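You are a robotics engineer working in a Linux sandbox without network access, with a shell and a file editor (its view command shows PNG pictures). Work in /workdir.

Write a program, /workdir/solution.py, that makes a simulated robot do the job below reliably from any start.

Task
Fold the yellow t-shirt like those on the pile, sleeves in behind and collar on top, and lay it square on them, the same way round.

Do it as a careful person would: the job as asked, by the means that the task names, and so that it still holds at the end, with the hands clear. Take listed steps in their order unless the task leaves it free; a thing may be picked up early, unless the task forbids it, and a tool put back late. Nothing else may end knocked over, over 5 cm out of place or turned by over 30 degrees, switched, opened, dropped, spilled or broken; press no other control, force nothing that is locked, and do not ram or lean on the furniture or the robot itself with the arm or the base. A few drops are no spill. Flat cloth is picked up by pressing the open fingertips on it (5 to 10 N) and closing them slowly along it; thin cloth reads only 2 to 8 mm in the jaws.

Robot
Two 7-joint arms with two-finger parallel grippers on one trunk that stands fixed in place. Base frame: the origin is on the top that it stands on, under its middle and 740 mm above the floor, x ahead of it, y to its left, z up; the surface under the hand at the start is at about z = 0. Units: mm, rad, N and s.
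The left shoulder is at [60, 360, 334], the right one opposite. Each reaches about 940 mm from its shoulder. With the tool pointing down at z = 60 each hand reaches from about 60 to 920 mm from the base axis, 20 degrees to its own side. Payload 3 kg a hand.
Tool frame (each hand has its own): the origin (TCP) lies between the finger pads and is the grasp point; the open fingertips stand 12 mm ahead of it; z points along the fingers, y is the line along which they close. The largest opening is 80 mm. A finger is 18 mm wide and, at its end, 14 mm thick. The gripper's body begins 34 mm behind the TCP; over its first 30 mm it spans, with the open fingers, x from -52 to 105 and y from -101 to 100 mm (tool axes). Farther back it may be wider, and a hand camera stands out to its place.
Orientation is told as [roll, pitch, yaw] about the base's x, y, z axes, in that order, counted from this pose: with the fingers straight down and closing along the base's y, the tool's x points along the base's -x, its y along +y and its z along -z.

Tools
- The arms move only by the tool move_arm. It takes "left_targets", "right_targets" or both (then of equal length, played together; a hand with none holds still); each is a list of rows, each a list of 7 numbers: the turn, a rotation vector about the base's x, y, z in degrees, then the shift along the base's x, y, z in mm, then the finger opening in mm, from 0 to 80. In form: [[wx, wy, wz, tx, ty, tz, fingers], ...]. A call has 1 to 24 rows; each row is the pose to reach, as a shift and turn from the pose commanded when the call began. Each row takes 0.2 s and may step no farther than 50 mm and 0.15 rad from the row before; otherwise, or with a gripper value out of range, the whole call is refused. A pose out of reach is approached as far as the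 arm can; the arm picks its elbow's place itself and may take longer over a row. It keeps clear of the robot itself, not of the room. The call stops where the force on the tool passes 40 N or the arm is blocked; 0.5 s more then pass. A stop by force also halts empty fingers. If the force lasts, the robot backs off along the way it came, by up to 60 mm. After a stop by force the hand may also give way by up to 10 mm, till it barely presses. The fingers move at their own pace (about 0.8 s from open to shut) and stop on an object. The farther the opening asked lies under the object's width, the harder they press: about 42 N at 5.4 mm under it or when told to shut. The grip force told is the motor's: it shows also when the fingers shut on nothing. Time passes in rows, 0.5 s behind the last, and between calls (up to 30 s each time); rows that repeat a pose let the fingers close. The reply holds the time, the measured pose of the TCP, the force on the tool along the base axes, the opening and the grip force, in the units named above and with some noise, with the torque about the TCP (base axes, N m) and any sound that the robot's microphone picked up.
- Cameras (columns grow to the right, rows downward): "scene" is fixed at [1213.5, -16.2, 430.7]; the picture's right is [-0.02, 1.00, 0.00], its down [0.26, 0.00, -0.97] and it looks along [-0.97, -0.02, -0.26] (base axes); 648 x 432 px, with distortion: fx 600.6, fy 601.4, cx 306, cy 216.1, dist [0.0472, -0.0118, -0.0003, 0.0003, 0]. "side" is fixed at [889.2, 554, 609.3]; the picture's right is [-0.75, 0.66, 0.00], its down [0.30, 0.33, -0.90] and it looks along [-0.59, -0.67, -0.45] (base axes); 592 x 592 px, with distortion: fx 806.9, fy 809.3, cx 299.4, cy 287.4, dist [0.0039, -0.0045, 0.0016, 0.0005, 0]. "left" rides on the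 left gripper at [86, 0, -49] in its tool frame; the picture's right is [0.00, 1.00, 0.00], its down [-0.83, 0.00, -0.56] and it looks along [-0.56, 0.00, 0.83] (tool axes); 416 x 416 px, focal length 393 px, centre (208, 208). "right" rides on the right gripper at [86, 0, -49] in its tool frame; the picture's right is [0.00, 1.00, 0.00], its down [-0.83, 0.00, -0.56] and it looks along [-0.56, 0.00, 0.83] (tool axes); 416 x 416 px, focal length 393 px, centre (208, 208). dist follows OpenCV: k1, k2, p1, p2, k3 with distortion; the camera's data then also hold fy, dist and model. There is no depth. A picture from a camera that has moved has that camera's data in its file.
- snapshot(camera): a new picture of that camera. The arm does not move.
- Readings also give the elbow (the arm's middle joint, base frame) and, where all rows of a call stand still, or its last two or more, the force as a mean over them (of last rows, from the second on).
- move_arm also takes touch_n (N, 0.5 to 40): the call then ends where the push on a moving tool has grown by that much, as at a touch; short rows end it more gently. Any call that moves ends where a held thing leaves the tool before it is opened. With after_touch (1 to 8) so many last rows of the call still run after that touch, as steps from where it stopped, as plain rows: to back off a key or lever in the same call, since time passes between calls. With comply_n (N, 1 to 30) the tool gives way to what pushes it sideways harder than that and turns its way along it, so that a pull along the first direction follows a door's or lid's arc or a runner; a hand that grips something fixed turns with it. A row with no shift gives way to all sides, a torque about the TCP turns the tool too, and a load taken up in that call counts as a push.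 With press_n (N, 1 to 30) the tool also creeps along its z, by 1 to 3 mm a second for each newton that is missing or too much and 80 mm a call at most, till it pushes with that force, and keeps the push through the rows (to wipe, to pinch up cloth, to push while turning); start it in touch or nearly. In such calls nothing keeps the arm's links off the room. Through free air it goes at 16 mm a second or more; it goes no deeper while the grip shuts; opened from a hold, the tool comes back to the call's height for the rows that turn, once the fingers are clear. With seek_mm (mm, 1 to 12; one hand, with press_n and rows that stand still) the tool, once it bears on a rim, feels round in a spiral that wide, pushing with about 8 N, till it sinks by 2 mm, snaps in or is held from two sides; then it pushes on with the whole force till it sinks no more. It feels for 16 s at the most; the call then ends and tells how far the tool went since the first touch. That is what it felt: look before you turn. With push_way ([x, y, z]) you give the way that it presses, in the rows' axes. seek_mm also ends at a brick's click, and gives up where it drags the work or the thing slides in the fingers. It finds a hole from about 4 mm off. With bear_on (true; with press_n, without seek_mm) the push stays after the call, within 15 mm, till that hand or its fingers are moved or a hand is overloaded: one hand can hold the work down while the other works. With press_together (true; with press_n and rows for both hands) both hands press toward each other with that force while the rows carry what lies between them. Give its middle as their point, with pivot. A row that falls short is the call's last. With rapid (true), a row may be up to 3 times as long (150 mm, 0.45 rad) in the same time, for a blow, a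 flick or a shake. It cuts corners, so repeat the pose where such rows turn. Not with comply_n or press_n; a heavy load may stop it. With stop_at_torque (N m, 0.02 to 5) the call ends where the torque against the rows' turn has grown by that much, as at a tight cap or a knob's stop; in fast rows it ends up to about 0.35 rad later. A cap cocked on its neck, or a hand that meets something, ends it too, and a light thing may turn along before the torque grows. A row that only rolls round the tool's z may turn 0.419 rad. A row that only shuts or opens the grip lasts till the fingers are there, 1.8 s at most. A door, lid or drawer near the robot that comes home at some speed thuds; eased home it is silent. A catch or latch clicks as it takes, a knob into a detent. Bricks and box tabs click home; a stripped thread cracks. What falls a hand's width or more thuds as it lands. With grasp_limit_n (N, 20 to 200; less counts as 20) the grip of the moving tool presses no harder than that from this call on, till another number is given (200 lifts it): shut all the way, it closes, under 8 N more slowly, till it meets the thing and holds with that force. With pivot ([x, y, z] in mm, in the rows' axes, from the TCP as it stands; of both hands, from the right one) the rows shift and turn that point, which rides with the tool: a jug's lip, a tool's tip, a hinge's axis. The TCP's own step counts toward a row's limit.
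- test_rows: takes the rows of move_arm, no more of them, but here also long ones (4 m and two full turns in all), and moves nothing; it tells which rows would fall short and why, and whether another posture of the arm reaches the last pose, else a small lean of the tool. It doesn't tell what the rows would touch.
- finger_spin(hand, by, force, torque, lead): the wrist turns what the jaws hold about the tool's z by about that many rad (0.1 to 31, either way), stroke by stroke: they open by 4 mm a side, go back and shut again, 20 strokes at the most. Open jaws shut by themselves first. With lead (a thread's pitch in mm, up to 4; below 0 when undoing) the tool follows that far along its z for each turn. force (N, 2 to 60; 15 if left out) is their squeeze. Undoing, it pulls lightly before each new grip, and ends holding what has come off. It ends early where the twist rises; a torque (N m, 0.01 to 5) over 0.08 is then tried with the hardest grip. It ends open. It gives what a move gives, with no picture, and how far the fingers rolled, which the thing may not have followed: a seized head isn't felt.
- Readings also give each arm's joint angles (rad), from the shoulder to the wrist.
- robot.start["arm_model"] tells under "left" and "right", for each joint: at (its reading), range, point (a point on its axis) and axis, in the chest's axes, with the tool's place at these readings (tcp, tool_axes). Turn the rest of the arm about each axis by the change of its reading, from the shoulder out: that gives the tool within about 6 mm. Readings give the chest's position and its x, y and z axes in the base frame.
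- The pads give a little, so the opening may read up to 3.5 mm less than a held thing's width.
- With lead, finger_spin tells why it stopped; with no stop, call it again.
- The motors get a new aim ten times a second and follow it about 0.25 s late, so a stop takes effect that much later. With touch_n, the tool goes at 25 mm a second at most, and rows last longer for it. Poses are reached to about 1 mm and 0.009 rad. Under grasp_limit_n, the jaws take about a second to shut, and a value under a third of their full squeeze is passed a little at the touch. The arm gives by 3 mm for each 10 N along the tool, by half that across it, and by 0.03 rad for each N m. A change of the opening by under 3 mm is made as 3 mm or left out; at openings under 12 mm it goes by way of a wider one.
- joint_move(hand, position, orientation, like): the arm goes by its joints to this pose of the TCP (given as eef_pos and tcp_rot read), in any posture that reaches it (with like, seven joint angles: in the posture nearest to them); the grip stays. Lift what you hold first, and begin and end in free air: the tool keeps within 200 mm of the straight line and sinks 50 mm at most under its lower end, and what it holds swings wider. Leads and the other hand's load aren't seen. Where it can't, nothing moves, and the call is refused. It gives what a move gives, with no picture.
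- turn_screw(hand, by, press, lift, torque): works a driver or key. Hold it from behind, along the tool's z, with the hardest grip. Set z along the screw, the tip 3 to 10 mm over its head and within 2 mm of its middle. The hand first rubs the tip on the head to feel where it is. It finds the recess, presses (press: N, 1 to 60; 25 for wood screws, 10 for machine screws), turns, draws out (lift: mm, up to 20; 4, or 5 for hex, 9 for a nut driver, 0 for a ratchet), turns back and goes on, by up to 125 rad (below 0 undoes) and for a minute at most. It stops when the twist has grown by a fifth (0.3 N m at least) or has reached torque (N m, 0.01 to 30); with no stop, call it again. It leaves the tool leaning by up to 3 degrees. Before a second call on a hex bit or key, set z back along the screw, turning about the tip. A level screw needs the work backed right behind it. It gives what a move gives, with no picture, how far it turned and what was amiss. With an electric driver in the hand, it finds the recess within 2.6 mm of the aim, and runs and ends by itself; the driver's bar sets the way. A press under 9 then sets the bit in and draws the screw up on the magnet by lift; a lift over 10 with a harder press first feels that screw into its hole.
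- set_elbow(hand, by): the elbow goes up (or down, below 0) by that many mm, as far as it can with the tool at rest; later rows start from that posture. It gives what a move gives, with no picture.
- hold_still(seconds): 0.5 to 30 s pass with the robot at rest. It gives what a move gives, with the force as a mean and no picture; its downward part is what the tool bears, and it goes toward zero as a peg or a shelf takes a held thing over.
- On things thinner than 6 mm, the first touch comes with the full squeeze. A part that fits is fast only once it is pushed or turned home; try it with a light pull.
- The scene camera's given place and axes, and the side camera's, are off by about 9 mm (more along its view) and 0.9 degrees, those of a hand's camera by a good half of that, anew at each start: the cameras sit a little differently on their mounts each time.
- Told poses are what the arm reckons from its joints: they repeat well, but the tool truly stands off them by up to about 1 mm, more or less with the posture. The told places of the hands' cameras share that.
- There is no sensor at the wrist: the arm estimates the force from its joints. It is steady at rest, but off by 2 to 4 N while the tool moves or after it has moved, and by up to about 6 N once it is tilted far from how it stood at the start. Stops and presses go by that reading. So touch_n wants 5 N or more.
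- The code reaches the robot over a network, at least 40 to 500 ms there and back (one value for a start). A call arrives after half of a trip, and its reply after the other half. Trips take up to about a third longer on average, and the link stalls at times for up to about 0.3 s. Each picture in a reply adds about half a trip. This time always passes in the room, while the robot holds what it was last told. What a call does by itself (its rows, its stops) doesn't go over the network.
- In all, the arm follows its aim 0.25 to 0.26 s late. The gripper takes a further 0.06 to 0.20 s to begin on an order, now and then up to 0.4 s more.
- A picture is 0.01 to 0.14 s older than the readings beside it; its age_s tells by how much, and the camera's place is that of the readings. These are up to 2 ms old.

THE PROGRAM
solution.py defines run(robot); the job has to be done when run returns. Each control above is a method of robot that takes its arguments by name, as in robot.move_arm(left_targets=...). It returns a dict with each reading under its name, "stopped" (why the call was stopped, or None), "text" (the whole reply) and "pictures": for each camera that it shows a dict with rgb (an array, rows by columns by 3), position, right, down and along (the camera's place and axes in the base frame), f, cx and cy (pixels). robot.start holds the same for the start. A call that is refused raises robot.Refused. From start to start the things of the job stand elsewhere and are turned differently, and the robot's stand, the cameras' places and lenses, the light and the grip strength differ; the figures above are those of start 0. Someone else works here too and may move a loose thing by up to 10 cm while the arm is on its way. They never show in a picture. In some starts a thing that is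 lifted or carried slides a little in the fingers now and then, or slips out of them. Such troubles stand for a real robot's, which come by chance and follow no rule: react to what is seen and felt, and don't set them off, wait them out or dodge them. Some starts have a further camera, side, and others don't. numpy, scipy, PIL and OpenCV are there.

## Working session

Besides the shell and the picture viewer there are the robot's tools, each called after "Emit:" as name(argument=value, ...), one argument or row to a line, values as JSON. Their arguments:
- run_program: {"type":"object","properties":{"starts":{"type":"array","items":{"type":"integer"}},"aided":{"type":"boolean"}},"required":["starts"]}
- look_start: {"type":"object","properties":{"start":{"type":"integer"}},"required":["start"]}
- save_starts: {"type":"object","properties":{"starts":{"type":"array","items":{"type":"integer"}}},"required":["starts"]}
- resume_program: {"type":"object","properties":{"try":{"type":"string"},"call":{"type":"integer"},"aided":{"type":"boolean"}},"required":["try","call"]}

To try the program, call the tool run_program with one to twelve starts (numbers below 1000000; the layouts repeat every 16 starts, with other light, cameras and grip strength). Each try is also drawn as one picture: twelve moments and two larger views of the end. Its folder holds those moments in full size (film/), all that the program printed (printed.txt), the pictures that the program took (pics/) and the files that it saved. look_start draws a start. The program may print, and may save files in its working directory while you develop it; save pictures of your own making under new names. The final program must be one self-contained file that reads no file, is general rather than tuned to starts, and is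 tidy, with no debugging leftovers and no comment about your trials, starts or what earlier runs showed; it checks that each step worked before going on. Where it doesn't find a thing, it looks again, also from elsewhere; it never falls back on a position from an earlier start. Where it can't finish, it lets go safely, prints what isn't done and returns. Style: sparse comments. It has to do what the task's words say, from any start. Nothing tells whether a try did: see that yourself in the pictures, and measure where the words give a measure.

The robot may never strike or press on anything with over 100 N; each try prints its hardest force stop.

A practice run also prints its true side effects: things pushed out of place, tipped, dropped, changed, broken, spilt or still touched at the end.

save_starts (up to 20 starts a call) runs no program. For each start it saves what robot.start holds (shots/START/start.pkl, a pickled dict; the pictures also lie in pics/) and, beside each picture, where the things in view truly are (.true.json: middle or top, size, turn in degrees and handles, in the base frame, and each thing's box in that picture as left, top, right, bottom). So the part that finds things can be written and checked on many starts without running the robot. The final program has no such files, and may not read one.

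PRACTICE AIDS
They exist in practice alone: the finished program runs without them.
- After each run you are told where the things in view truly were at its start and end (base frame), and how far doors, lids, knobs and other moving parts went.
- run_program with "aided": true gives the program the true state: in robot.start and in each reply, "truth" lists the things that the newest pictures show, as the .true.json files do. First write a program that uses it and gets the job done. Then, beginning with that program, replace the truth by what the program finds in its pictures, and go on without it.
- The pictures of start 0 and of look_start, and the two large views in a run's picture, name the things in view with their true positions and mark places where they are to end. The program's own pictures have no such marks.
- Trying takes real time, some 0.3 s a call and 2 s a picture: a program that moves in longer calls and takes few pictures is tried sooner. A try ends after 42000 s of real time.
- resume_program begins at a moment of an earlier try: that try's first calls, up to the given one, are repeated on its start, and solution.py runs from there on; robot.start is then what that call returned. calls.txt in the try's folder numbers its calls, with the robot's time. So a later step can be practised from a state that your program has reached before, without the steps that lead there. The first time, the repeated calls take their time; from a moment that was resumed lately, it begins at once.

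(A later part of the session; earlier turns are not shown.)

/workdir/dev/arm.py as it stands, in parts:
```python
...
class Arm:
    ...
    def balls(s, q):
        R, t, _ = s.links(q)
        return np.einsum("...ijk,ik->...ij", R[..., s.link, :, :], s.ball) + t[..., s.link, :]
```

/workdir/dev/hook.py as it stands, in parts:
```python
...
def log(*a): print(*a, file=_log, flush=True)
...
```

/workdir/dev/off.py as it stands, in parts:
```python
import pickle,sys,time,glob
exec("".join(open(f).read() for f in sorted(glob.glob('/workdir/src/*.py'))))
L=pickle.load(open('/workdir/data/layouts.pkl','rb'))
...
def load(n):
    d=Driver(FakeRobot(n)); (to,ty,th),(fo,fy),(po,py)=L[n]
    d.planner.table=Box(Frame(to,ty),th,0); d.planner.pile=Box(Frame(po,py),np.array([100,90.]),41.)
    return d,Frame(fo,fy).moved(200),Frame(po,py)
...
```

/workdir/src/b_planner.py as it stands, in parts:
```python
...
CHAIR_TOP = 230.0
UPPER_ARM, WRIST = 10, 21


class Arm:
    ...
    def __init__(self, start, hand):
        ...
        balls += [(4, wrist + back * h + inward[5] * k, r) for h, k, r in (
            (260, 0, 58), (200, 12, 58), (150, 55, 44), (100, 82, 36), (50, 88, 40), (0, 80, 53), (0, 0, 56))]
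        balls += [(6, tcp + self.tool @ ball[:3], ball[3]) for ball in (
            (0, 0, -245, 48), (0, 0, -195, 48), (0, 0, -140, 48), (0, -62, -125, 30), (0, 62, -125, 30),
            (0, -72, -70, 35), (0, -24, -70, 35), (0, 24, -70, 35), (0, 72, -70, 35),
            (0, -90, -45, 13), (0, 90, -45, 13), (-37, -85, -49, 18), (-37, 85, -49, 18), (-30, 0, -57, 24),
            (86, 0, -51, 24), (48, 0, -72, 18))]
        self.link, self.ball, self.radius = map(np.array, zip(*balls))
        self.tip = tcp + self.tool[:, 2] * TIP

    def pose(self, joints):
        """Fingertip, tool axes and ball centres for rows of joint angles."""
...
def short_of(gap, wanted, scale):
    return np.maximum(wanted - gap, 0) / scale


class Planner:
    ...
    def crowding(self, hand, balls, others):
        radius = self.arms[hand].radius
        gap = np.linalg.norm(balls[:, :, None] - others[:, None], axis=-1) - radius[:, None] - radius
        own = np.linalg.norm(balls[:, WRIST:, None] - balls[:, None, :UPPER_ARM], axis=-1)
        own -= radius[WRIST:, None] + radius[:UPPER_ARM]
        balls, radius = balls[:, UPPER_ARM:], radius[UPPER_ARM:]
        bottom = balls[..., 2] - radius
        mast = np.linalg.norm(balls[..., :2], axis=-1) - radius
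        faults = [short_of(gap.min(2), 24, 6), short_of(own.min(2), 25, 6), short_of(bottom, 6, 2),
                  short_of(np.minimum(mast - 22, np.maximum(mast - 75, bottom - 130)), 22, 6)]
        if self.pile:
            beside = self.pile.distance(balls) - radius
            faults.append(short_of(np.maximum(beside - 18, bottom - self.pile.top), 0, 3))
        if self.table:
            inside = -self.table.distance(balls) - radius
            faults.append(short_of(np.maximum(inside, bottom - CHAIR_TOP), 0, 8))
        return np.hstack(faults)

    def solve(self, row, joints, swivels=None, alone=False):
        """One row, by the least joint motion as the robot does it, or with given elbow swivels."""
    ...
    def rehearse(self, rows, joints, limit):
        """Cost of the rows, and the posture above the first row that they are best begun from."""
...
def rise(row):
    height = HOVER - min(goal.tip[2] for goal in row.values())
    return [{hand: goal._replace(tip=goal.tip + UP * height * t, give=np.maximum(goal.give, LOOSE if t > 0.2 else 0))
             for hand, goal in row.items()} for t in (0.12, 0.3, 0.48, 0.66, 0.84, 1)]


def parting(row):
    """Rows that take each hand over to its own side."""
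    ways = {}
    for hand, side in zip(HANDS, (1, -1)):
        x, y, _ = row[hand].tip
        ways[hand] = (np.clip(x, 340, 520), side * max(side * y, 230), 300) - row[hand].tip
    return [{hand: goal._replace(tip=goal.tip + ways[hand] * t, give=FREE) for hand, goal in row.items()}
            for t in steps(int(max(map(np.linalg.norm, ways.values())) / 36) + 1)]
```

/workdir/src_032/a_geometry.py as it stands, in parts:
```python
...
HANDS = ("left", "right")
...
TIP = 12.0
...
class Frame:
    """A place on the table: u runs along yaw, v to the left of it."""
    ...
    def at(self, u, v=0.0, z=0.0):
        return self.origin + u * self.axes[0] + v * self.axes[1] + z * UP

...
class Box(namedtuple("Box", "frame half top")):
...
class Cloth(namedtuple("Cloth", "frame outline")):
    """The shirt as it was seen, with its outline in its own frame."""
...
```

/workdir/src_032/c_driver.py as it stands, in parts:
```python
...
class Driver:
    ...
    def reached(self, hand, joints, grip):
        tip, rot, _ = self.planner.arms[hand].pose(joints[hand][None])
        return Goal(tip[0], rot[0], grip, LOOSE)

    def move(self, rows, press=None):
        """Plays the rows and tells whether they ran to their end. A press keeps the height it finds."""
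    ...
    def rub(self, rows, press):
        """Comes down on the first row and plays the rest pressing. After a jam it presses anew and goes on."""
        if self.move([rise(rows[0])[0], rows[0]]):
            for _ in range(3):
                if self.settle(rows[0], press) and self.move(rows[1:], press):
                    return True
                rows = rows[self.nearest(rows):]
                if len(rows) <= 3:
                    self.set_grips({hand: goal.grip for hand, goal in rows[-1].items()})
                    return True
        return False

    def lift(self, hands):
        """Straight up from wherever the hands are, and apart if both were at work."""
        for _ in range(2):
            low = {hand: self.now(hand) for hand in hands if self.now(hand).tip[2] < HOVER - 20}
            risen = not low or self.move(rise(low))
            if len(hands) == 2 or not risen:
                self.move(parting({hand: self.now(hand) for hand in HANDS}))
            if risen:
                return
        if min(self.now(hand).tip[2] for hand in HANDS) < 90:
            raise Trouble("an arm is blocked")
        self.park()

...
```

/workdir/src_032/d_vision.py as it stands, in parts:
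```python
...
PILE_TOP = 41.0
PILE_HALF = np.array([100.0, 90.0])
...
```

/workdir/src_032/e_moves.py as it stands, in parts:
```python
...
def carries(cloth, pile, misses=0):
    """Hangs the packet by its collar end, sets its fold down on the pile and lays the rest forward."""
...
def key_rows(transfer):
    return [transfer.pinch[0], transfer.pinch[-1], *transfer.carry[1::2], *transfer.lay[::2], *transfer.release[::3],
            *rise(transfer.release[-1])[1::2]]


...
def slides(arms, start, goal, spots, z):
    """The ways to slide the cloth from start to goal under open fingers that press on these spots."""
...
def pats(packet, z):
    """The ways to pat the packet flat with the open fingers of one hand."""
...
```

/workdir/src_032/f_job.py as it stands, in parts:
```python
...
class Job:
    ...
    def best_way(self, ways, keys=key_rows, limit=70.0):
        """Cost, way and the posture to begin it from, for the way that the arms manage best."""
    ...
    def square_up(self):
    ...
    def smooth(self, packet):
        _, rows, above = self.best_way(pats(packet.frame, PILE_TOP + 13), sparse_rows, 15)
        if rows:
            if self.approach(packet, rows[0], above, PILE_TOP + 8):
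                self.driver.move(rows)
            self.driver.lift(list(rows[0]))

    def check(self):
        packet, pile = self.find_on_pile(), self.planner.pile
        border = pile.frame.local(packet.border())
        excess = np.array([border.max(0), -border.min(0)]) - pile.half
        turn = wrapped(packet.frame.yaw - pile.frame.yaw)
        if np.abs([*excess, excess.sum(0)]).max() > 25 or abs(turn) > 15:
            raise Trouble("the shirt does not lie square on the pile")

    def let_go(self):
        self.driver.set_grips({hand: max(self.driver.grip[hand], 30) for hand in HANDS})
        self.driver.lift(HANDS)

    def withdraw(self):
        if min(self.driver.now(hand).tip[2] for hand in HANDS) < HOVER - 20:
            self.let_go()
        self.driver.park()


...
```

View /workdir/view/a.png

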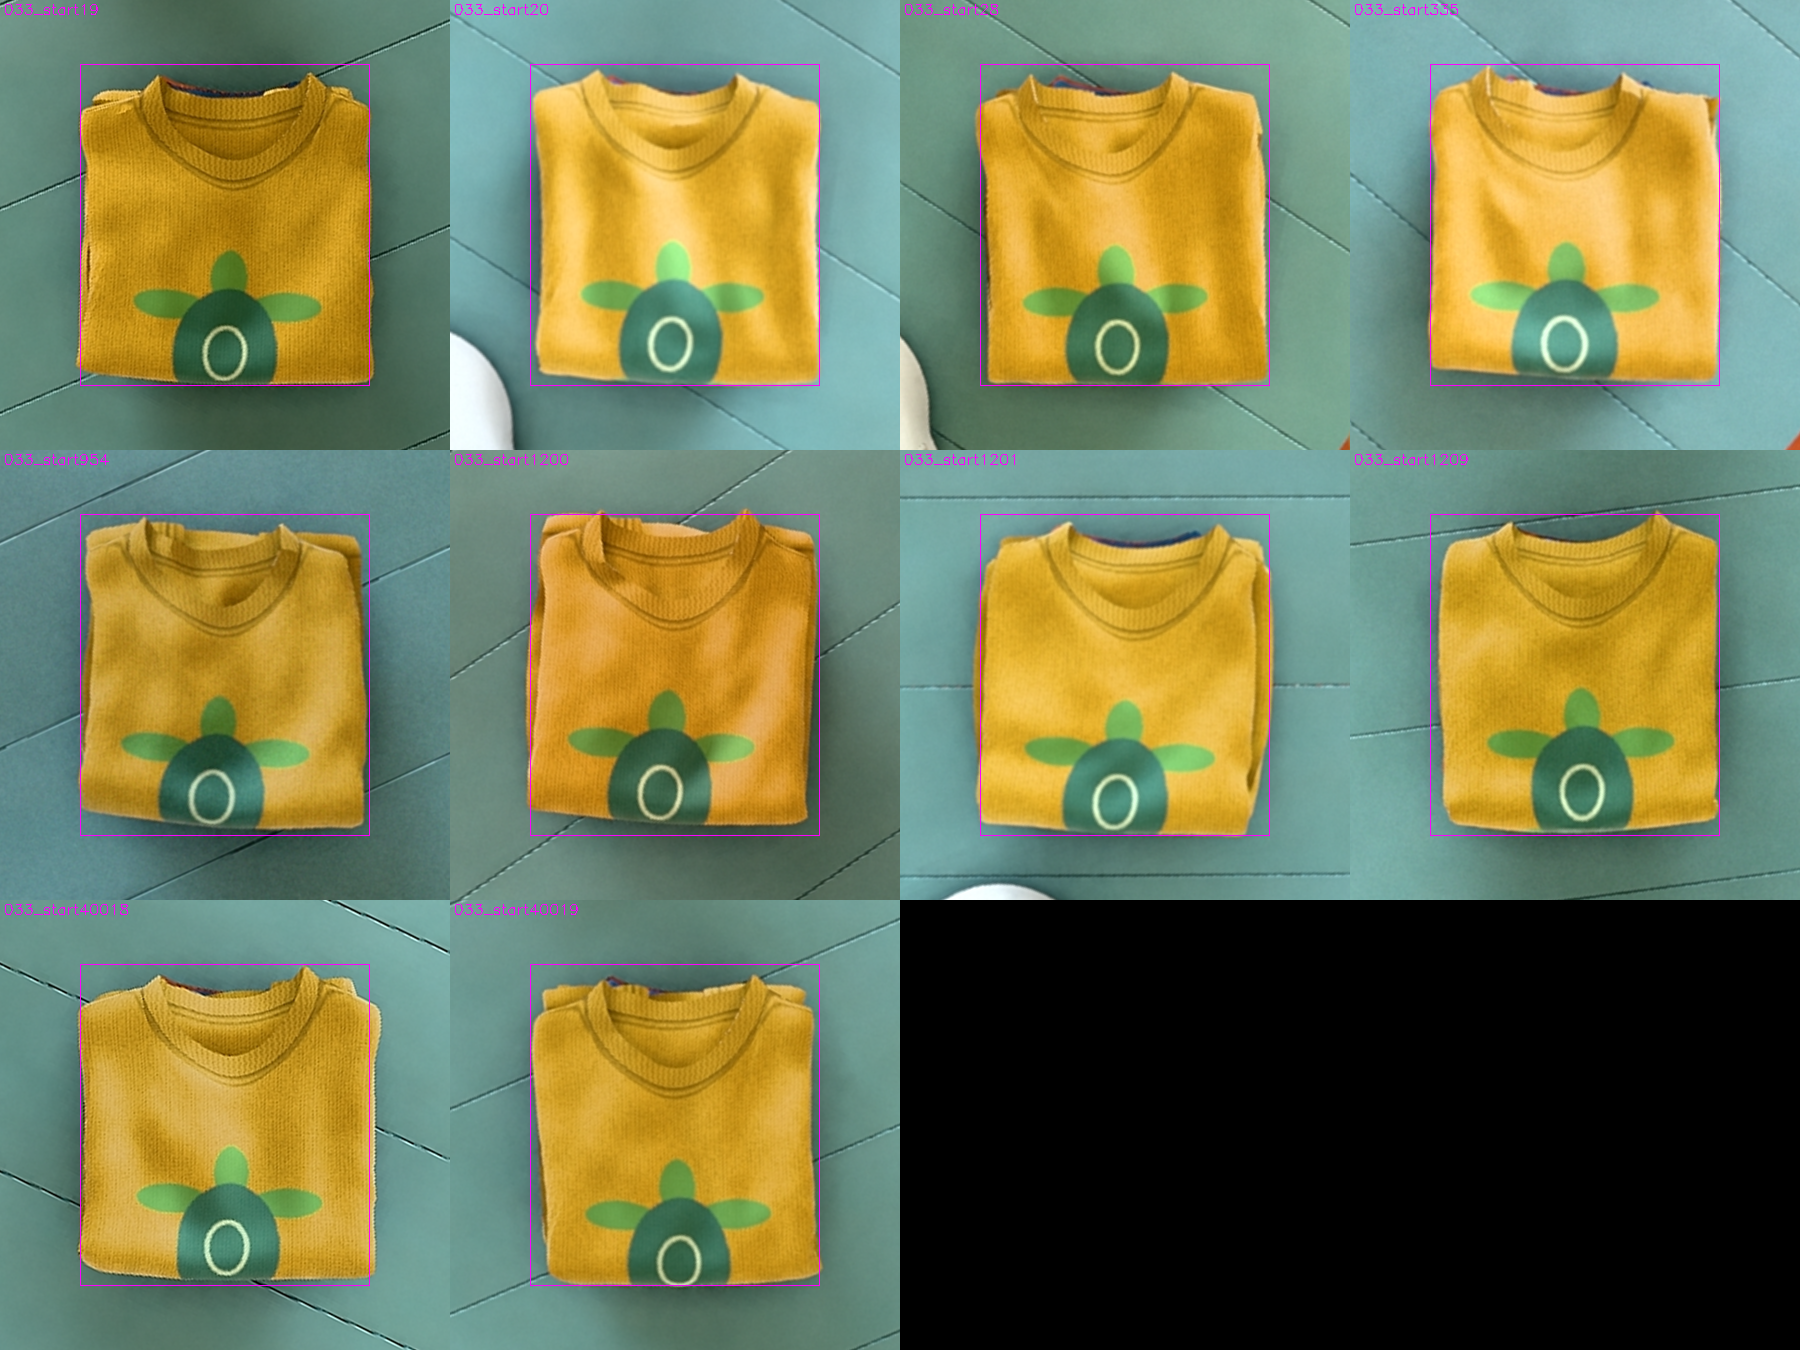

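```bash
cd /workdir; python3 - <<'EOF'
import re
p='src/b_planner.py'; s=open(p).read()
s=s.replace("UPPER_ARM, WRIST = 10, 21\n","SHOULDER, UPPER_ARM, FOREARM, WRIST = 4, 10, 17, 21\n")
old='''        own = np.linalg.norm(balls[:, WRIST:, None] - balls[:, None, :UPPER_ARM], axis=-1)
        own -= radius[WRIST:, None] + radius[:UPPER_ARM]
'''
new='''        own = np.linalg.norm(balls[:, FOREARM:, None] - balls[:, None, :UPPER_ARM], axis=-1)
        own -= radius[FOREARM:, None] + radius[:UPPER_ARM]
        forearm, own = own[:, :WRIST - FOREARM, :SHOULDER], own[:, WRIST - FOREARM:]
'''
assert old in s; s=s.replace(old,new)
old='''        faults = [short_of(gap.min(2), 24, 6), short_of(own.min(2), 25, 6), short_of(bottom, 6, 2),
                  short_of(np.minimum(mast - 22, np.maximum(mast - 75, bottom - 130)), 22, 6)]
'''
new='''        faults = [short_of(gap.min(2), 24, 6), short_of(own.min(2), 25, 6), short_of(forearm.min(2), WANT, 6),
                  short_of(bottom, 6, 2), short_of(np.minimum(mast - 22, np.maximum(mast - 75, bottom - 130)), 22, 6)]
'''
assert old in s; s=s.replace(old,new)
open(p,'w').write(s)
EOF
cat > dev/p7.py <<'EOF'
exec(open('/workdir/dev/off.py').read())
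def dense(p,n=40): return np.vstack([a+(b-a)*np.arange(0,1,2/np.linalg.norm(b-a))[:,None] for a,b in zip(p,np.roll(p,-1,0))])
PACK=dense(np.array([(95,88),(95,-88),(-95,-88),(-95,88.)]))
def G(d,hand,q):
    arm=d.planner.arms[hand]; b=arm.pose(q[hand][None])[2][0]; r=arm.radius
    g=(np.linalg.norm(b[:,None]-b[None],axis=-1)-r[:,None]-r)
    return int(g[17:21,:4].min()), int(g[17:21,4].min()), int(g[17:21,5:8].min())
for WANT in (-99,50):
    d,F,P=load(8); w=next(carries(Cloth(Frame((457,-3),175.5),PACK),P))
    c,above=d.planner.rehearse(key_rows(w),d.rest,70); print("WANT",WANT,c)
    q={'left':np.array([0.82,-0.24,-0.96,2.82,-0.65,-0.04,-1.16]),'right':np.array([1.52,0.53,-0.63,1.88,-0.24,0.5,-0.23])}
    rows=w.lay+w.release
    for i,row in enumerate(rows):
        q,c=d.planner.solve(row,q)
        g=d.reached('left',q,0)
        if i>9: print(i,round(c,1),np.round(g.tip),np.round(g.tip-row['left'].tip),np.round(Rotation.from_matrix(row['left'].rot.T@g.rot).as_rotvec(degrees=True)),np.round(q['left'],2),G(d,'left',q))
    now={h:d.reached(h,q,38) for h in HANDS}
    for row in rise(now):
        q,c=d.planner.solve(row,q); g=d.reached('left',q,0); print(' rise',round(c,1),np.round(g.tip),np.round(q['left'],2),G(d,'left',q))
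EOF
python3 dev/p7.py
```

```text
WANT -99 13.388140247291563
10 0.4 [416. 342. 106.] [ 0. -0.  0.] [8. 4. 0.] [ 0.91 -0.1  -1.07  2.98 -0.64 -0.04 -1.19] (78, 43, 76)
11 0.4 [408. 343.  94.] [-0. -0. -0.] [7. 5. 0.] [ 0.71  0.01 -0.9   2.98 -0.81 -0.14 -1.02] (60, 40, 62)
12 0.0 [401. 343.  83.] [-0.  0.  0.] [2. 1. 0.] [ 0.7   0.21 -0.97  2.98 -0.96 -0.45 -0.91] (40, 23, 52)
13 0.0 [395. 344.  71.] [-0.  0.  0.] [ 3.  2. -0.] [ 0.69  0.26 -0.94  2.97 -0.96 -0.46 -0.89] (40, 26, 54)
14 0.1 [390. 345.  59.] [-0.  0.  0.] [ 4.  2. -0.] [ 0.66  0.3  -0.9   2.95 -0.98 -0.46 -0.85] (42, 31, 58)
15 0.0 [383. 345.  61.] [-0. -0.  0.] [ 0.  1. -0.] [ 0.63  0.28 -0.9   2.96 -1.03 -0.46 -0.85] (37, 25, 51)
16 0.1 [375. 346.  62.] [-0.  0.  0.] [-2.  3.  0.] [ 0.57  0.2  -0.85  2.94 -1.18 -0.3  -0.73] (41, 21, 49)
17 0.4 [364. 347.  62.] [-2. -1. -0.] [-5.  4.  0.] [ 0.51  0.15 -0.81  2.95 -1.27 -0.23 -0.67] (38, 16, 43)
18 0.3 [350. 348.  61.] [-2. -1. -0.] [-5.  3.  0.] [ 0.47  0.14 -0.8   2.97 -1.31 -0.23 -0.66] (29, 8, 35)
19 0.2 [337. 350.  61.] [-1. -0. -0.] [-4.  2.  0.] [ 0.37  0.13 -0.75  2.98 -1.42 -0.23 -0.61] (25, 3, 30)
20 0.1 [323. 351.  61.] [-1. -0. -0.] [-3.  1.  0.] [ 0.31  0.13 -0.73  2.98 -1.55 -0.23 -0.52] (24, -2, 28)
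21 0.0 [310. 353.  61.] [-0. -0. -0.] [-2. -0.  0.] [ 0.3   0.13 -0.74  2.98 -1.66 -0.24 -0.44] (25, -8, 29)
22 0.0 [298. 354.  65.] [-0.  0. -0.] [-2. -1.  0.] [ 0.3   0.11 -0.78  2.98 -1.8  -0.24 -0.34] (29, -14, 32)
23 0.2 [294. 355.  79.] [-0. -0. -0.] [-4. -2.  0.] [ 0.33  0.04 -0.85  2.98 -1.96 -0.24 -0.22] (38, -17, 38)
 rise 0.1 [294. 355.  98.] [ 0.32 -0.06 -0.89  2.98 -2.12 -0.26 -0.1 ] (49, -14, 48)
 rise 0.2 [294. 355. 127.] [ 0.26 -0.14 -0.72  2.88 -2.54 -0.35  0.44] (117, 50, 108)
 rise 0.2 [294. 355. 156.] [ 0.16 -0.22 -0.53  2.82 -2.74 -0.45  0.74] (157, 93, 139)
 rise 0.9 [294. 355. 185.] [ 0.12 -0.4  -0.6   2.89 -2.74 -0.46  0.68] (142, 70, 123)
 rise 2.6 [294. 355. 214.] [ 0.08 -0.6  -0.68  2.95 -2.75 -0.46  0.64] (125, 46, 106)
 rise 6.2 [294. 355. 240.] [-0.05 -0.75 -0.51  2.99 -2.76 -0.48  0.72] (124, 45, 96)
WANT 50 4.913383044362067
10 0.4 [416. 342. 106.] [ 0. -0.  0.] [8. 4. 0.] [ 0.91 -0.1  -1.07  2.98 -0.64 -0.04 -1.19] (78, 43, 76)
11 0.4 [408. 343.  94.] [-0. -0. -0.] [7. 5. 0.] [ 0.71  0.01 -0.9   2.98 -0.81 -0.14 -1.02] (60, 40, 62)
12 0.2 [401. 343.  83.] [ 0. -0.  0.] [5. 4. 0.] [ 0.71  0.11 -0.93  2.98 -0.9  -0.26 -0.94] (49, 30, 56)
13 0.4 [395. 344.  71.] [0. 0. 0.] [6. 5. 0.] [ 0.7   0.16 -0.9   2.97 -0.91 -0.26 -0.91] (49, 34, 58)
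14 0.1 [390. 345.  59.] [-0. -0.  0.] [ 6. -0.  0.] [ 0.37  0.25 -0.67  2.92 -1.11 -0.39 -0.82] (49, 46, 60)
15 0.1 [383. 345.  61.] [0. 0. 0.] [ 2. -2.  0.] [ 0.29  0.24 -0.63  2.91 -1.23 -0.38 -0.74] (49, 42, 58)
16 0.0 [375. 346.  62.] [-0. -0. -0.] [-1.  1.  0.] [ 0.28  0.18 -0.6   2.9  -1.33 -0.27 -0.63] (50, 38, 55)
17 0.3 [364. 347.  62.] [-2. -0. -0.] [-5.  2.  0.] [ 0.23  0.15 -0.56  2.9  -1.44 -0.22 -0.54] (50, 34, 52)
18 0.2 [353. 349.  61.] [ 1.  0. -0.] [-4.  1.  0.] [ 0.18  0.15 -0.54  2.9  -1.53 -0.22 -0.48] (49, 31, 52)
19 0.1 [339. 350.  61.] [1. 0. 0.] [-3.  0.  0.] [ 0.16  0.15 -0.55  2.91 -1.65 -0.24 -0.39] (49, 25, 51)
20 0.1 [325. 352.  61.] [0. 0. 0.] [-2. -0.  0.] [ 0.16  0.15 -0.58  2.91 -1.75 -0.25 -0.32] (49, 19, 51)
21 0.0 [311. 353.  61.] [1. 0. 0.] [-1. -1.  0.] [ 0.17  0.15 -0.62  2.92 -1.83 -0.26 -0.27] (49, 14, 52)
22 0.0 [300. 355.  65.] [ 1.  0. -0.] [-1. -2.  0.] [ 0.19  0.13 -0.66  2.93 -1.91 -0.26 -0.21] (49, 8, 51)
23 0.1 [294. 355.  79.] [-0.  0. -0.] [-3. -2.  0.] [ 0.22  0.05 -0.72  2.95 -2.04 -0.25 -0.11] (52, 0, 52)
 rise 0.1 [294. 355.  98.] [ 0.2  -0.06 -0.76  2.98 -2.13 -0.25 -0.08] (50, -7, 48)
 rise 0.2 [294. 355. 127.] [ 0.14 -0.14 -0.63  2.9  -2.47 -0.34  0.34] (105, 42, 97)
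 rise 0.1 [294. 355. 156.] [ 0.02 -0.21 -0.36  2.82 -2.74 -0.46  0.78] (160, 104, 141)
 rise 0.6 [294. 355. 185.] [ 0.   -0.4  -0.41  2.89 -2.74 -0.46  0.74] (145, 81, 123)
 rise 1.9 [294. 355. 214.] [-0.03 -0.6  -0.47  2.95 -2.75 -0.46  0.71] (130, 57, 105)
 rise 5.7 [294. 355. 240.] [-0.04 -0.75 -0.53  2.99 -2.75 -0.48  0.68] (122, 43, 95)
```

```bash
cd /workdir; python3 - <<'EOF'
p='src/b_planner.py'; s=open(p).read()
s=s.replace("SHOULDER, UPPER_ARM, FOREARM, WRIST = 4, 10, 17, 21\n","UPPER_ARM, FOREARM, WRIST = 10, 17, 21\n")
old=s[s.index("        own = np.linalg.norm(balls[:, FOREARM:"):s.index("        balls, radius = balls[:, UPPER_ARM:]")]
s=s.replace(old,"        own = np.linalg.norm(balls[:, FOREARM:, None] - balls[:, None, :UPPER_ARM], axis=-1) - self.arms[hand].span\n")
old=s[s.index("        faults = [short_of(gap.min(2)"):s.index("        if self.pile:\n")]
s=s.replace(old,'''        faults = [short_of(gap.min(2), 24, 6), short_of(own.min(2), 25, 6), short_of(bottom, 6, 2),
                  short_of(np.minimum(mast - 22, np.maximum(mast - 75, bottom - 130)), 22, 6)]
''')
old="        self.tip = tcp + self.tool[:, 2] * TIP\n"
s=s.replace(old,"""        self.span = self.radius[FOREARM:, None] + self.radius[:UPPER_ARM]
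        self.span[:WRIST - FOREARM, :6] += (25, 25, 25, 25, -17, 20)  # the forearm by the base and the shoulder
"""+old)
open(p,'w').write(s)
EOF
diff src_032/b_planner.py src/b_planner.py
cat > dev/p8.py <<'EOF'
import sys
D=sys.argv[1]
exec(open('/workdir/dev/off.py').read().replace('/workdir/src/','/workdir/'+D+'/'))
import re
def dense(p,n=40): return np.vstack([a+(b-a)*np.arange(0,1,2/np.linalg.norm(b-a))[:,None] for a,b in zip(p,np.roll(p,-1,0))])
PACK=dense(np.array([(95,88),(95,-88),(-95,-88),(-95,88.)]))
last={}
for f in sorted(glob.glob('/workdir/runs/0[23]*/log.txt')):
    if int(f.split('/')[3][:3])<24: continue
    m=re.findall(r"STATION \[(.*)\] (-?\d+) ->",open(f).read())
    if m: last[int(f.split('start')[1].split('/')[0])%16]=(np.array(m[-1][0].split(),float),float(m[-1][1]))
for n in range(16):
    d,F,P=load(n); j=Job(d.robot); j.planner.table,j.planner.pile=d.planner.table,d.planner.pile
    c0=j.best_way(carries(Cloth(Frame(*last[n]),PACK),P))[0] if n in last else np.nan
    W=list(pats(P,54))
    c,rows,above=j.best_way(W,sparse_rows,15)
    k=[i for i,w in enumerate(W) if w is rows]
    c2=j.best_way(slides(j.planner.arms,Frame(P.at(12,-10),P.yaw+8),P,((0,0),),57),sparse_rows,15)[0]
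    print(n,np.round(P.origin[:2]),round(P.yaw),'carry',round(c0,1),'pats',round(c,1),k and list(itertools.product((0,20,35),HANDS,(0,180,90,-90)))[k[0]],'slide',round(c2,1),flush=True)
EOF
export OMP_NUM_THREADS=1 OPENBLAS_NUM_THREADS=1; python3 dev/p8.py src_032 > /tmp/a.txt & python3 dev/p8.py src > /tmp/b.txt; wait; paste -d'\n' /tmp/a.txt /tmp/b.txt; sed -i 's/for WANT in (-99,50)/for WANT in (0,)/' dev/p7.py; python3 dev/p7.py
```

```text
15c15
< UPPER_ARM, WRIST = 10, 21
---
> UPPER_ARM, FOREARM, WRIST = 10, 17, 21
51a52,53
>         self.span = self.radius[FOREARM:, None] + self.radius[:UPPER_ARM]
>         self.span[:WRIST - FOREARM, :6] += (25, 25, 25, 25, -17, 20)  # the forearm by the base and the shoulder
98,99c100
<         own = np.linalg.norm(balls[:, WRIST:, None] - balls[:, None, :UPPER_ARM], axis=-1)
<         own -= radius[WRIST:, None] + radius[:UPPER_ARM]
---
>         own = np.linalg.norm(balls[:, FOREARM:, None] - balls[:, None, :UPPER_ARM], axis=-1) - self.arms[hand].span
107c108
<             faults.append(short_of(np.maximum(beside - 10, bottom - self.pile.top), 8, 3))
---
>             faults.append(short_of(np.maximum(beside - 18, bottom - self.pile.top), 0, 3))
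0 [ 476. -429.] 10 carry 2.1 pats 0.0 (0, 'right', 0) slide 0.0
0 [ 476. -429.] 10 carry 2.1 pats 0.0 (0, 'right', 0) slide 0.0
1 [ 279. -448.] 0 carry 1.4 pats 0.1 (35, 'right', 0) slide 9.0
1 [ 279. -448.] 0 carry 1.4 pats 0.1 (35, 'right', 0) slide 12.6
2 [ 491. -379.] 68 carry 2.6 pats 0.0 (0, 'right', 0) slide 0.0
2 [ 491. -379.] 68 carry 2.6 pats 0.0 (0, 'right', 0) slide 0.0
3 [402. 322.] 157 carry 4.0 pats 0.0 (20, 'left', 180) slide 0.0
3 [402. 322.] 157 carry 3.7 pats 0.0 (20, 'left', 180) slide 0.0
4 [ 279. -441.] 32 carry 1.6 pats 1.0 (35, 'right', -90) slide 8.1
4 [ 279. -441.] 32 carry 1.6 pats 1.0 (35, 'right', -90) slide 8.1
5 [ 316. -510.] -22 carry 13.0 pats 0.0 (20, 'right', 0) slide 0.9
5 [ 316. -510.] -22 carry 13.0 pats 0.0 (20, 'right', 0) slide 0.9
6 [ 391. -389.] 13 carry 1.0 pats 0.0 (20, 'right', 0) slide 0.0
6 [ 391. -389.] 13 carry 0.9 pats 0.0 (20, 'right', 0) slide 0.0
7 [ 340. -435.] 22 carry 1.1 pats 0.0 (35, 'right', 0) slide 0.1
7 [ 340. -435.] 22 carry 1.1 pats 0.0 (35, 'right', 0) slide 1.6
8 [430. 268.] 174 carry 3.5 pats 0.0 (0, 'left', 0) slide 0.0
8 [430. 268.] 174 carry 4.9 pats 0.0 (0, 'left', 0) slide 0.0
9 [440. 273.] 173 carry 13.5 pats 0.0 (0, 'left', 0) slide 0.0
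9 [440. 273.] 173 carry 3.5 pats 0.0 (0, 'left', 0) slide 0.0
10 [ 253. -545.] -25 carry 18.9 pats 0.0 (35, 'right', 0) slide 5.8
10 [ 253. -545.] -25 carry 18.9 pats 0.0 (35, 'right', 0) slide 5.8
11 [ 285. -442.] 28 carry 1.3 pats 0.9 (35, 'right', -90) slide 7.8
11 [ 285. -442.] 28 carry 1.3 pats 0.9 (35, 'right', -90) slide 9.2
12 [ 281. -464.] 33 carry 1.8 pats 0.8 (35, 'right', -90) slide 6.3
12 [ 281. -464.] 33 carry 1.8 pats 0.8 (35, 'right', -90) slide 10.0
13 [ 467. -354.] -35 carry 9.6 pats 0.0 (0, 'right', 0) slide 0.0
13 [ 467. -354.] -35 carry 9.6 pats 0.0 (0, 'right', 0) slide 0.0
14 [ 325. -410.] 24 carry 1.1 pats 0.0 (35, 'right', 0) slide 5.2
14 [ 325. -410.] 24 carry 1.1 pats 0.0 (35, 'right', 0) slide 5.2
15 [ 344. -564.] 40 carry 7.9 pats 0.6 (0, 'right', 0) slide 0.0
15 [ 344. -564.] 40 carry 7.9 pats 0.6 (0, 'right', 0) slide 0.0
WANT 0 4.913383044362067
10 0.4 [416. 342. 106.] [ 0. -0.  0.] [8. 4. 0.] [ 0.91 -0.1  -1.07  2.98 -0.64 -0.04 -1.19] (78, 43, 76)
11 0.4 [408. 343.  94.] [-0. -0. -0.] [7. 5. 0.] [ 0.71  0.01 -0.9   2.98 -0.81 -0.14 -1.02] (60, 40, 62)
12 0.2 [401. 343.  83.] [ 0. -0.  0.] [5. 4. 0.] [ 0.71  0.11 -0.93  2.98 -0.9  -0.26 -0.94] (49, 30, 56)
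13 0.4 [395. 344.  71.] [0. 0. 0.] [6. 5. 0.] [ 0.7   0.16 -0.9   2.97 -0.91 -0.26 -0.91] (49, 34, 58)
14 0.1 [390. 345.  59.] [-0. -0.  0.] [ 6. -0.  0.] [ 0.37  0.25 -0.67  2.92 -1.11 -0.39 -0.82] (49, 46, 60)
15 0.1 [383. 345.  61.] [0. 0. 0.] [ 2. -2.  0.] [ 0.29  0.24 -0.63  2.91 -1.23 -0.38 -0.74] (49, 42, 58)
16 0.0 [375. 346.  62.] [-0. -0. -0.] [-1.  1.  0.] [ 0.28  0.18 -0.6   2.9  -1.33 -0.27 -0.63] (50, 38, 55)
17 0.3 [364. 347.  62.] [-2. -0. -0.] [-5.  2.  0.] [ 0.23  0.15 -0.56  2.9  -1.44 -0.22 -0.54] (50, 34, 52)
18 0.2 [353. 349.  61.] [ 1.  0. -0.] [-4.  1.  0.] [ 0.18  0.15 -0.54  2.9  -1.53 -0.22 -0.48] (49, 31, 52)
19 0.1 [339. 350.  61.] [1. 0. 0.] [-3.  0.  0.] [ 0.16  0.15 -0.55  2.91 -1.65 -0.24 -0.39] (49, 25, 51)
20 0.1 [325. 352.  61.] [0. 0. 0.] [-2. -0.  0.] [ 0.16  0.15 -0.58  2.91 -1.75 -0.25 -0.32] (49, 19, 51)
21 0.0 [311. 353.  61.] [1. 0. 0.] [-1. -1.  0.] [ 0.17  0.15 -0.62  2.92 -1.83 -0.26 -0.27] (49, 14, 52)
22 0.0 [300. 355.  65.] [ 1.  0. -0.] [-1. -2.  0.] [ 0.19  0.13 -0.66  2.93 -1.91 -0.26 -0.21] (49, 8, 51)
23 0.1 [294. 355.  79.] [-0.  0. -0.] [-3. -2.  0.] [ 0.25  0.06 -0.73  2.93 -2.09 -0.27 -0.04] (62, 8, 61)
 rise 0.1 [294. 355.  98.] [ 0.26 -0.03 -0.78  2.94 -2.21 -0.28  0.04] (69, 8, 66)
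 rise 0.1 [294. 355. 127.] [ 0.25 -0.12 -0.68  2.85 -2.58 -0.37  0.51] (129, 64, 119)
 rise 0.2 [294. 355. 156.] [ 0.19 -0.21 -0.57  2.82 -2.74 -0.46  0.74] (159, 93, 141)
 rise 1.1 [294. 355. 185.] [ 0.15 -0.4  -0.64  2.89 -2.74 -0.46  0.67] (141, 68, 123)
 rise 3.1 [294. 355. 214.] [ 0.11 -0.6  -0.72  2.95 -2.75 -0.46  0.63] (124, 45, 106)
 rise 6.4 [295. 355. 240.] [-0.07 -0.75 -0.47  2.98 -2.76 -0.48  0.75] (125, 47, 96)
```

```bash
cd /workdir; cat dev/r1.py; sed -n 160,175p runs/033_start1016/calls.txt; cat dev/inject.py
```

```text
def _run(robot):
    job = Job(robot)
    job.planner.pile = Box(Frame((476, -429), 10), PILE_HALF, PILE_TOP)
    job.planner.table = Box(Frame((300, 0), 0), np.array([2000., 2000.]), 0)
    if robot.start["time"] < 300:
        job.lay_on_pile(np.array([462., -144.]))
    job.smooth(job.square_up())
    job.check()
    job.withdraw()
160 346.1 s move_arm
161 347.5 s move_arm
162 348.7 s move_arm
163 352.4 s move_arm
164 358.1 s move_arm
165 361.1 s move_arm
166 361.2 s snapshot
167 361.3 s snapshot
168 366.3 s move_arm
169 367.3 s move_arm
170 368.7 s move_arm
171 369.6 s move_arm
172 371.1 s move_arm
173 371.9 s move_arm
174 378.7 s move_arm
175 379.7 s move_arm


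# ---- fault injection ----
_done = set()
def once(key):
    if key in _done: return False
    _done.add(key); log("INJECT", key); return True
SLIPS = {926: ("fold_sides", 4, "cuff"), 918: ("fold_sides", 7, "cuff"), 932: ("fold_sides", 2, "cuff"), 933: ("fold_sides", 4, "cuff"), 939: ("fold_sides", 5, "cuff"), 941: ("fold_sides", 3, "cuff")}
_carry = Job.carry
def carry(self, way):
    w = _where().split("/")[0]
    if STARTNO in SLIPS and SLIPS[STARTNO][0] == w and once(w):
        _, k, hand = SLIPS[STARTNO]
        if hand in ("cuff", "hem"):
            order = sorted(HANDS, key=lambda h: max(r[h].tip[2] for r in way.carry)); hand = order[hand == "cuff"]
        rows = [dict(r) for r in way.carry[:k + 1]]
        rows += [{**rows[-1], hand: rows[-1][hand]._replace(grip=g)} for g in (30., 30., 30., 30., 0., 0., 0., 0.)]
        move = self.driver.move
        def slipping(r, press=None):
            return move(rows, press) and False if r is way.carry else move(r, press)
        self.driver.move = slipping
        try: return _carry(self, way)
        finally: del self.driver.move
    return _carry(self, way)
Job.carry = carry


OFFS = {948: (20, 16, 0), 950: (-10, -10, 14), 955: (0, -22, 0), 952: (0, 0, -9), 954: (-20, 0, 0), 959: (8, 8, 6)}
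_carries = carries
def carries(cloth, pile, misses=0):
    if STARTNO in OFFS:
        u, v, a = OFFS[STARTNO]; pile = Frame(pile.at(u, v), pile.yaw + a)
    return _carries(cloth, pile, misses)
```

```bash
cd /workdir; python3 - <<'EOF'
p='src/b_planner.py'; s=open(p).read()
s=s.replace('def parting(row):\n    """Rows that take each hand over to its own side."""','def parting(row, nearest=340):\n    """Rows that take each hand over to its own side."""')
s=s.replace("np.clip(x, 340, 520)","np.clip(x, nearest, 520)")
open(p,'w').write(s)
p='src/c_driver.py'; s=open(p).read()
old='''        """Straight up from wherever the hands are, and apart if both were at work."""'''
new='''        """Straight up, and apart if both hands were at work. If that is blocked, away from the shoulders."""'''
assert old in s; s=s.replace(old,new)
old="self.move(parting({hand: self.now(hand) for hand in HANDS}))"
assert old in s; s=s.replace(old,"self.move(parting({hand: self.now(hand) for hand in HANDS}, 340 if risen else 460))")
open(p,'w').write(s)
EOF
cat > dev/r2.py <<'EOF'


def _run(robot):
    job = Job(robot)
    job.planner.pile = Box(Frame((430, 268), 174), PILE_HALF, PILE_TOP)
    job.planner.table = Box(Frame((300, 0), 0), np.array([2000., 2000.]), 0)
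    job.let_go()
    job.smooth(job.square_up())
    job.check()
    job.withdraw()
EOF
./mk.sh dev/hook.py dev/r2.py
```

```text
(no output)
```

Emit:
resume_program(
  try="033_start1016",
  call=168,
  aided=true,
)

```text
start 1016: the program ran to its end; ended at 424 s after 29 calls; force stops 0; side effects: none; picture: runs/034_start1016/film.png
truly, at the start (base frame, mm): yellow t-shirt middle [263.0, -52.0, 2.0], its own corners (two of the hem, then the upper outer ends) [[501.0, 38.0, 2.0], [420.0, -252.0, 3.0], [104.0, -246.0, 3.0], [228.0, 197.0, 3.0]], the middle of its top edge [90.0, -3.0, 2.0], 100% lying open; folded t-shirt middle [430.0, 268.0, 30.0], turned 84.0 degrees; folded t-shirt middle [425.0, 264.0, 10.0], turned 81.0 degrees
truly, at the end (base frame, mm): yellow t-shirt middle [442.0, 267.0, 52.0], its own corners (two of the hem, then the upper outer ends) [[342.0, 257.0, 54.0], [347.0, 312.0, 51.0], [425.0, 229.0, 64.0], [455.0, 215.0, 50.0]], the middle of its top edge [353.0, 268.0, 49.0], 28% lying open; folded t-shirt middle [430.0, 268.0, 30.0], turned 84.0 degrees; folded t-shirt middle [425.0, 264.0, 10.0], turned 81.0 degrees
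```

```bash
cd /workdir; cat runs/034_start1016/printed.txt; cut -c1-220 runs/034_start1016/log.txt
```

```text
#1 move_arm 7  lift t=367.2 (6s)  left hand out of reach, approached as far as the arm can: row 1 (row 1: the arm would meet the robot's body; short by 20.0 mm and 0.052 rad)
       l [348.3, 349.4, 75.4] [ 10.  -3. -96.] F [1.6, 1.9, 0.2] op 38.1 q [ 0.33  0.1  -0.66  3.   -1.24 -0.19 -0.75]
       r [331.4, 204.3, 94.6] [-5. -6. 84.] F [0.5, 0.3, -2.5] op 37.8 q [ 1.29  0.54 -0.16  2.02  0.06  0.46 -0.36]
MOVE FAILED lift
#2 move_arm 24  lift t=368.9 (4s)  left hand out of reach, approached as far as the arm can: row 3 (row 3: the arm would meet the robot's body; short by 1.0 mm and 0.052 rad)
       l [352.1, 349.3, 84.6] [  11.    0. -112.] F [0.1, 2.1, 0.2] op 38.1 q [ 0.34  0.04 -0.67  3.01 -1.2  -0.16 -1.09]
       r [337.1, 186.0, 104.4] [-5. -6. 83.] F [0.0, 0.8, -2.2] op 37.8 q [ 1.28  0.49 -0.17  2.08  0.06  0.45 -0.35]
MOVE FAILED lift
#3 move_arm 9  lift t=371.6 (1s) 
       l [353.3, 349.0, 251.7] [   7.   -1. -112.] F [0.6, 1.7, 0.3] op 38.1 q [ 0.58 -0.97 -0.68  2.99 -0.63  0.97 -1.48]
       r [337.0, 185.7, 271.5] [-5. -6. 83.] F [0.9, -0.2, -3.1] op 37.8 q [ 1.28  0.19 -0.18  2.02 -0.02  0.79 -0.31]
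#4 move_arm 12  lift t=375.4 (2s) 
       l [352.9, 348.9, 311.7] [   7.   -1. -112.] F [1.7, 0.0, -0.8] op 38.1 q [ 0.61 -1.06 -0.58  2.89 -0.52  1.16 -1.49]
       r [339.7, -231.1, 311.5] [-2. -8. 58.] F [0.3, -0.9, -1.2] op 37.8 q [ 0.8  -0.92 -0.4   2.88 -0.33  1.03 -0.33]
#7 move_arm 1  square_up t=381.4 (1s) 
       l [452.0, 231.0, 370.2] [  0.  34. -59.] F [2.07, 2.26, -0.48] op 80.0 q [ 0.52 -0.12 -0.04  2.09 -0.31  1.69 -0.51]
FOUND 0 yellow square_up call 8
PACKET [421. 269.] 178.3 [197. 176.] rel pile [ 9. -0.] 4.3
HEIGHT [(35.0, 0.27)]
#10 move_arm 4  square_up/slide/approach t=385.3 (1s) 
       l [420.5, 269.5, 124.2] [ -0.   0. -55.] F [-0.5, 4.1, 0.5] op 80.0 q [ 0.25 -0.07 -0.    2.82 -0.    0.4  -0.7 ]
#12 move_arm 2  square_up/slide t=386.6 (4s) 
       l [420.9, 268.1, 69.1] [ -0.   0. -55.] F [1.8, 3.6, 0.8] op 80.0 q [ 0.25  0.14  0.    2.79  0.    0.21 -0.7 ]
#13 move_arm 3 7 square_up/slide/settle t=387.8 (11s) 
       l [421.1, 269.8, 63.1] [ -0.  -0. -54.] F [1.1, 2.4, 1.9] op 80.0 q [ 0.23  0.16  0.01  2.8   0.02  0.18 -0.73]
#14 move_arm 3 7 square_up/slide/settle t=389.0 (13s) 
       l [421.3, 268.7, 62.0] [ -0.   0. -55.] F [0.8, 4.9, 6.7] op 79.7 q [ 0.24  0.17  0.    2.79  0.    0.18 -0.71]
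#15 move_arm 3 7 square_up/slide/settle t=390.2 (13s) 
       l [421.3, 269.2, 61.9] [ -0.   0. -55.] F [0.6, 3.5, 7.1] op 80.0 q [ 0.24  0.17  0.    2.79  0.    0.18 -0.72]
#16 move_arm 3 7 square_up/slide t=391.5 (16s) 
       l [437.2, 266.7, 61.9] [ -0.   0. -63.] F [-3.7, 1.9, 7.4] op 80.0 q [ 0.2   0.2   0.03  2.74 -0.02  0.22 -0.84]
#17 move_arm 6  square_up/slide/lift t=394.1 (10s) 
       l [438.1, 266.5, 250.4] [  1.   0. -63.] F [-0.4, 2.4, 0.4] op 80.0 q [ 0.22 -0.37  0.02  2.69  0.    0.81 -0.86]
FOUND 1 yellow square_up call 19
PACKET [432. 268.] 174.3 [192. 175.] rel pile [-2. -0.] 0.3
HEIGHT [(31.0, 0.27)]
#21 move_arm 4  smooth/approach t=402.0 (1s) 
       l [377.7, 243.4, 146.9] [  0.  -0. 174.] F [2.3, 2.1, -0.6] op 80.0 q [ 0.4  -0.24 -0.06  2.92 -0.02  0.47 -2.88]
#23 move_arm 24  smooth t=407.7 (22s) 
       l [429.2, 238.4, 71.4] [ -0.   0. 174.] F [0.7, 2.0, -0.8] op 80.0 q [ 0.39  0.16 -0.06  2.75  0.03  0.24 -2.94]
#24 move_arm 24  smooth t=413.1 (30s) 
       l [481.2, 232.7, 84.1] [ -0.   0. 174.] F [-0.4, 2.0, 0.3] op 80.0 q [ 0.35  0.21 -0.05  2.59  0.02  0.34 -2.96]
#25 move_arm 11  smooth t=415.9 (14s) 
       l [487.6, 292.4, 101.8] [  0.  -0. 174.] F [0.4, 1.9, -1.1] op 80.0 q [ 0.29  0.14 -0.12  2.62  0.06  0.38 -3.13]
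#26 move_arm 6  smooth/lift t=417.7 (1s) 
       l [487.3, 293.2, 252.8] [  0.   0. 174.] F [-1.0, 2.6, -0.9] op 80.0 q [ 0.28 -0.24 -0.12  2.56 -0.03  0.82 -3.06]
FOUND 2 yellow check call 28
PACKET [433. 269.] 174.3 [192. 176.] rel pile [-3. -1.] 0.3
HEIGHT [(29.0, 0.28)]
```

View /workdir/runs/034_start1016/film.png

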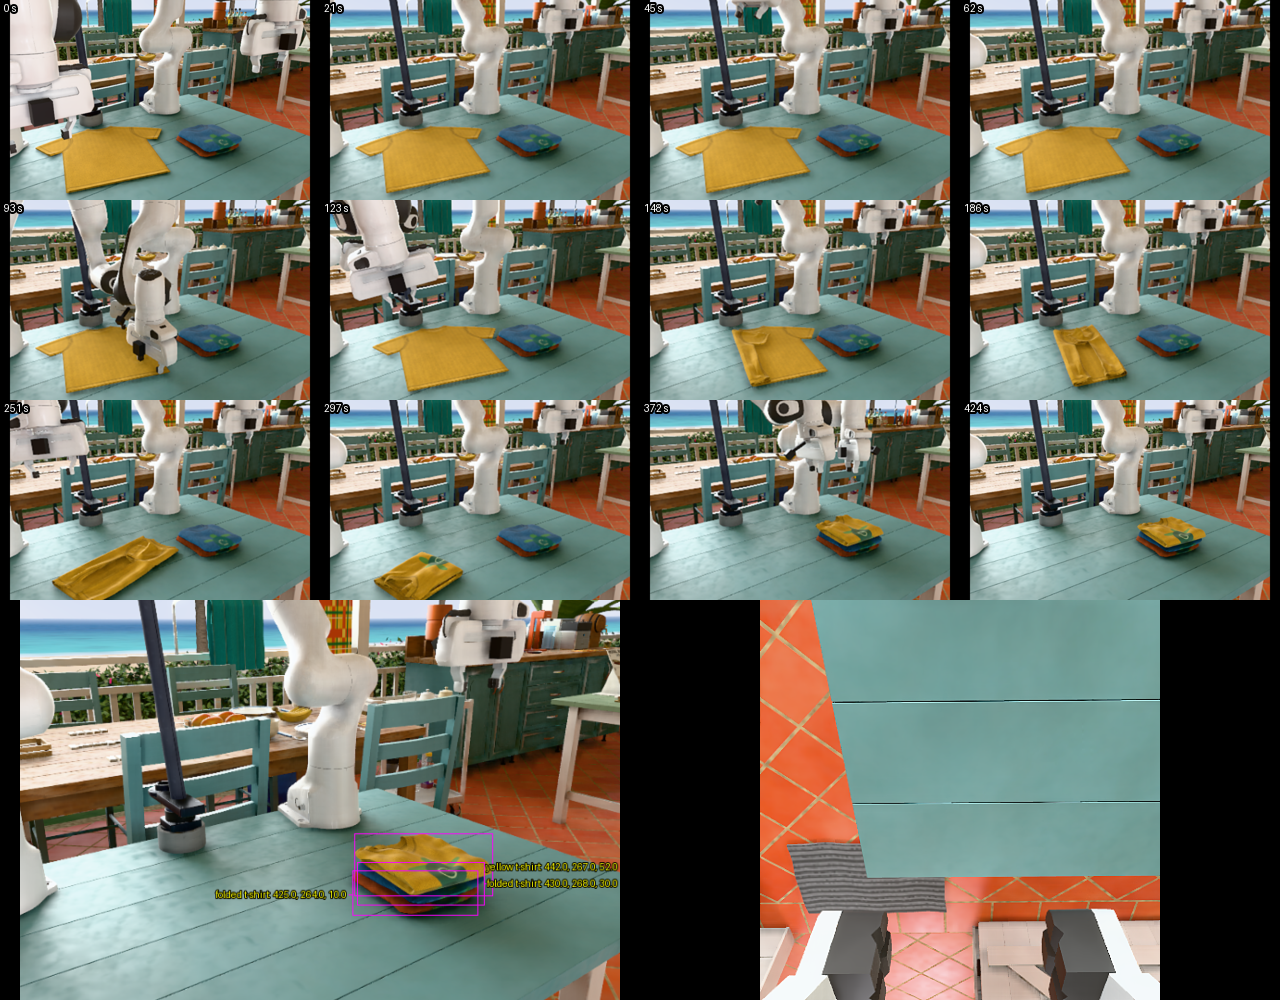

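```bash
cd /workdir; python3 - <<'EOF'
p='src/c_driver.py'; s=open(p).read()
old='''away from the shoulders."""
        for _ in range(2):'''
assert old in s; s=s.replace(old,old.replace("range(2)","range(3)"))
open(p,'w').write(s)
EOF
./mk.sh dev/hook.py
```

```text
(no output)
```

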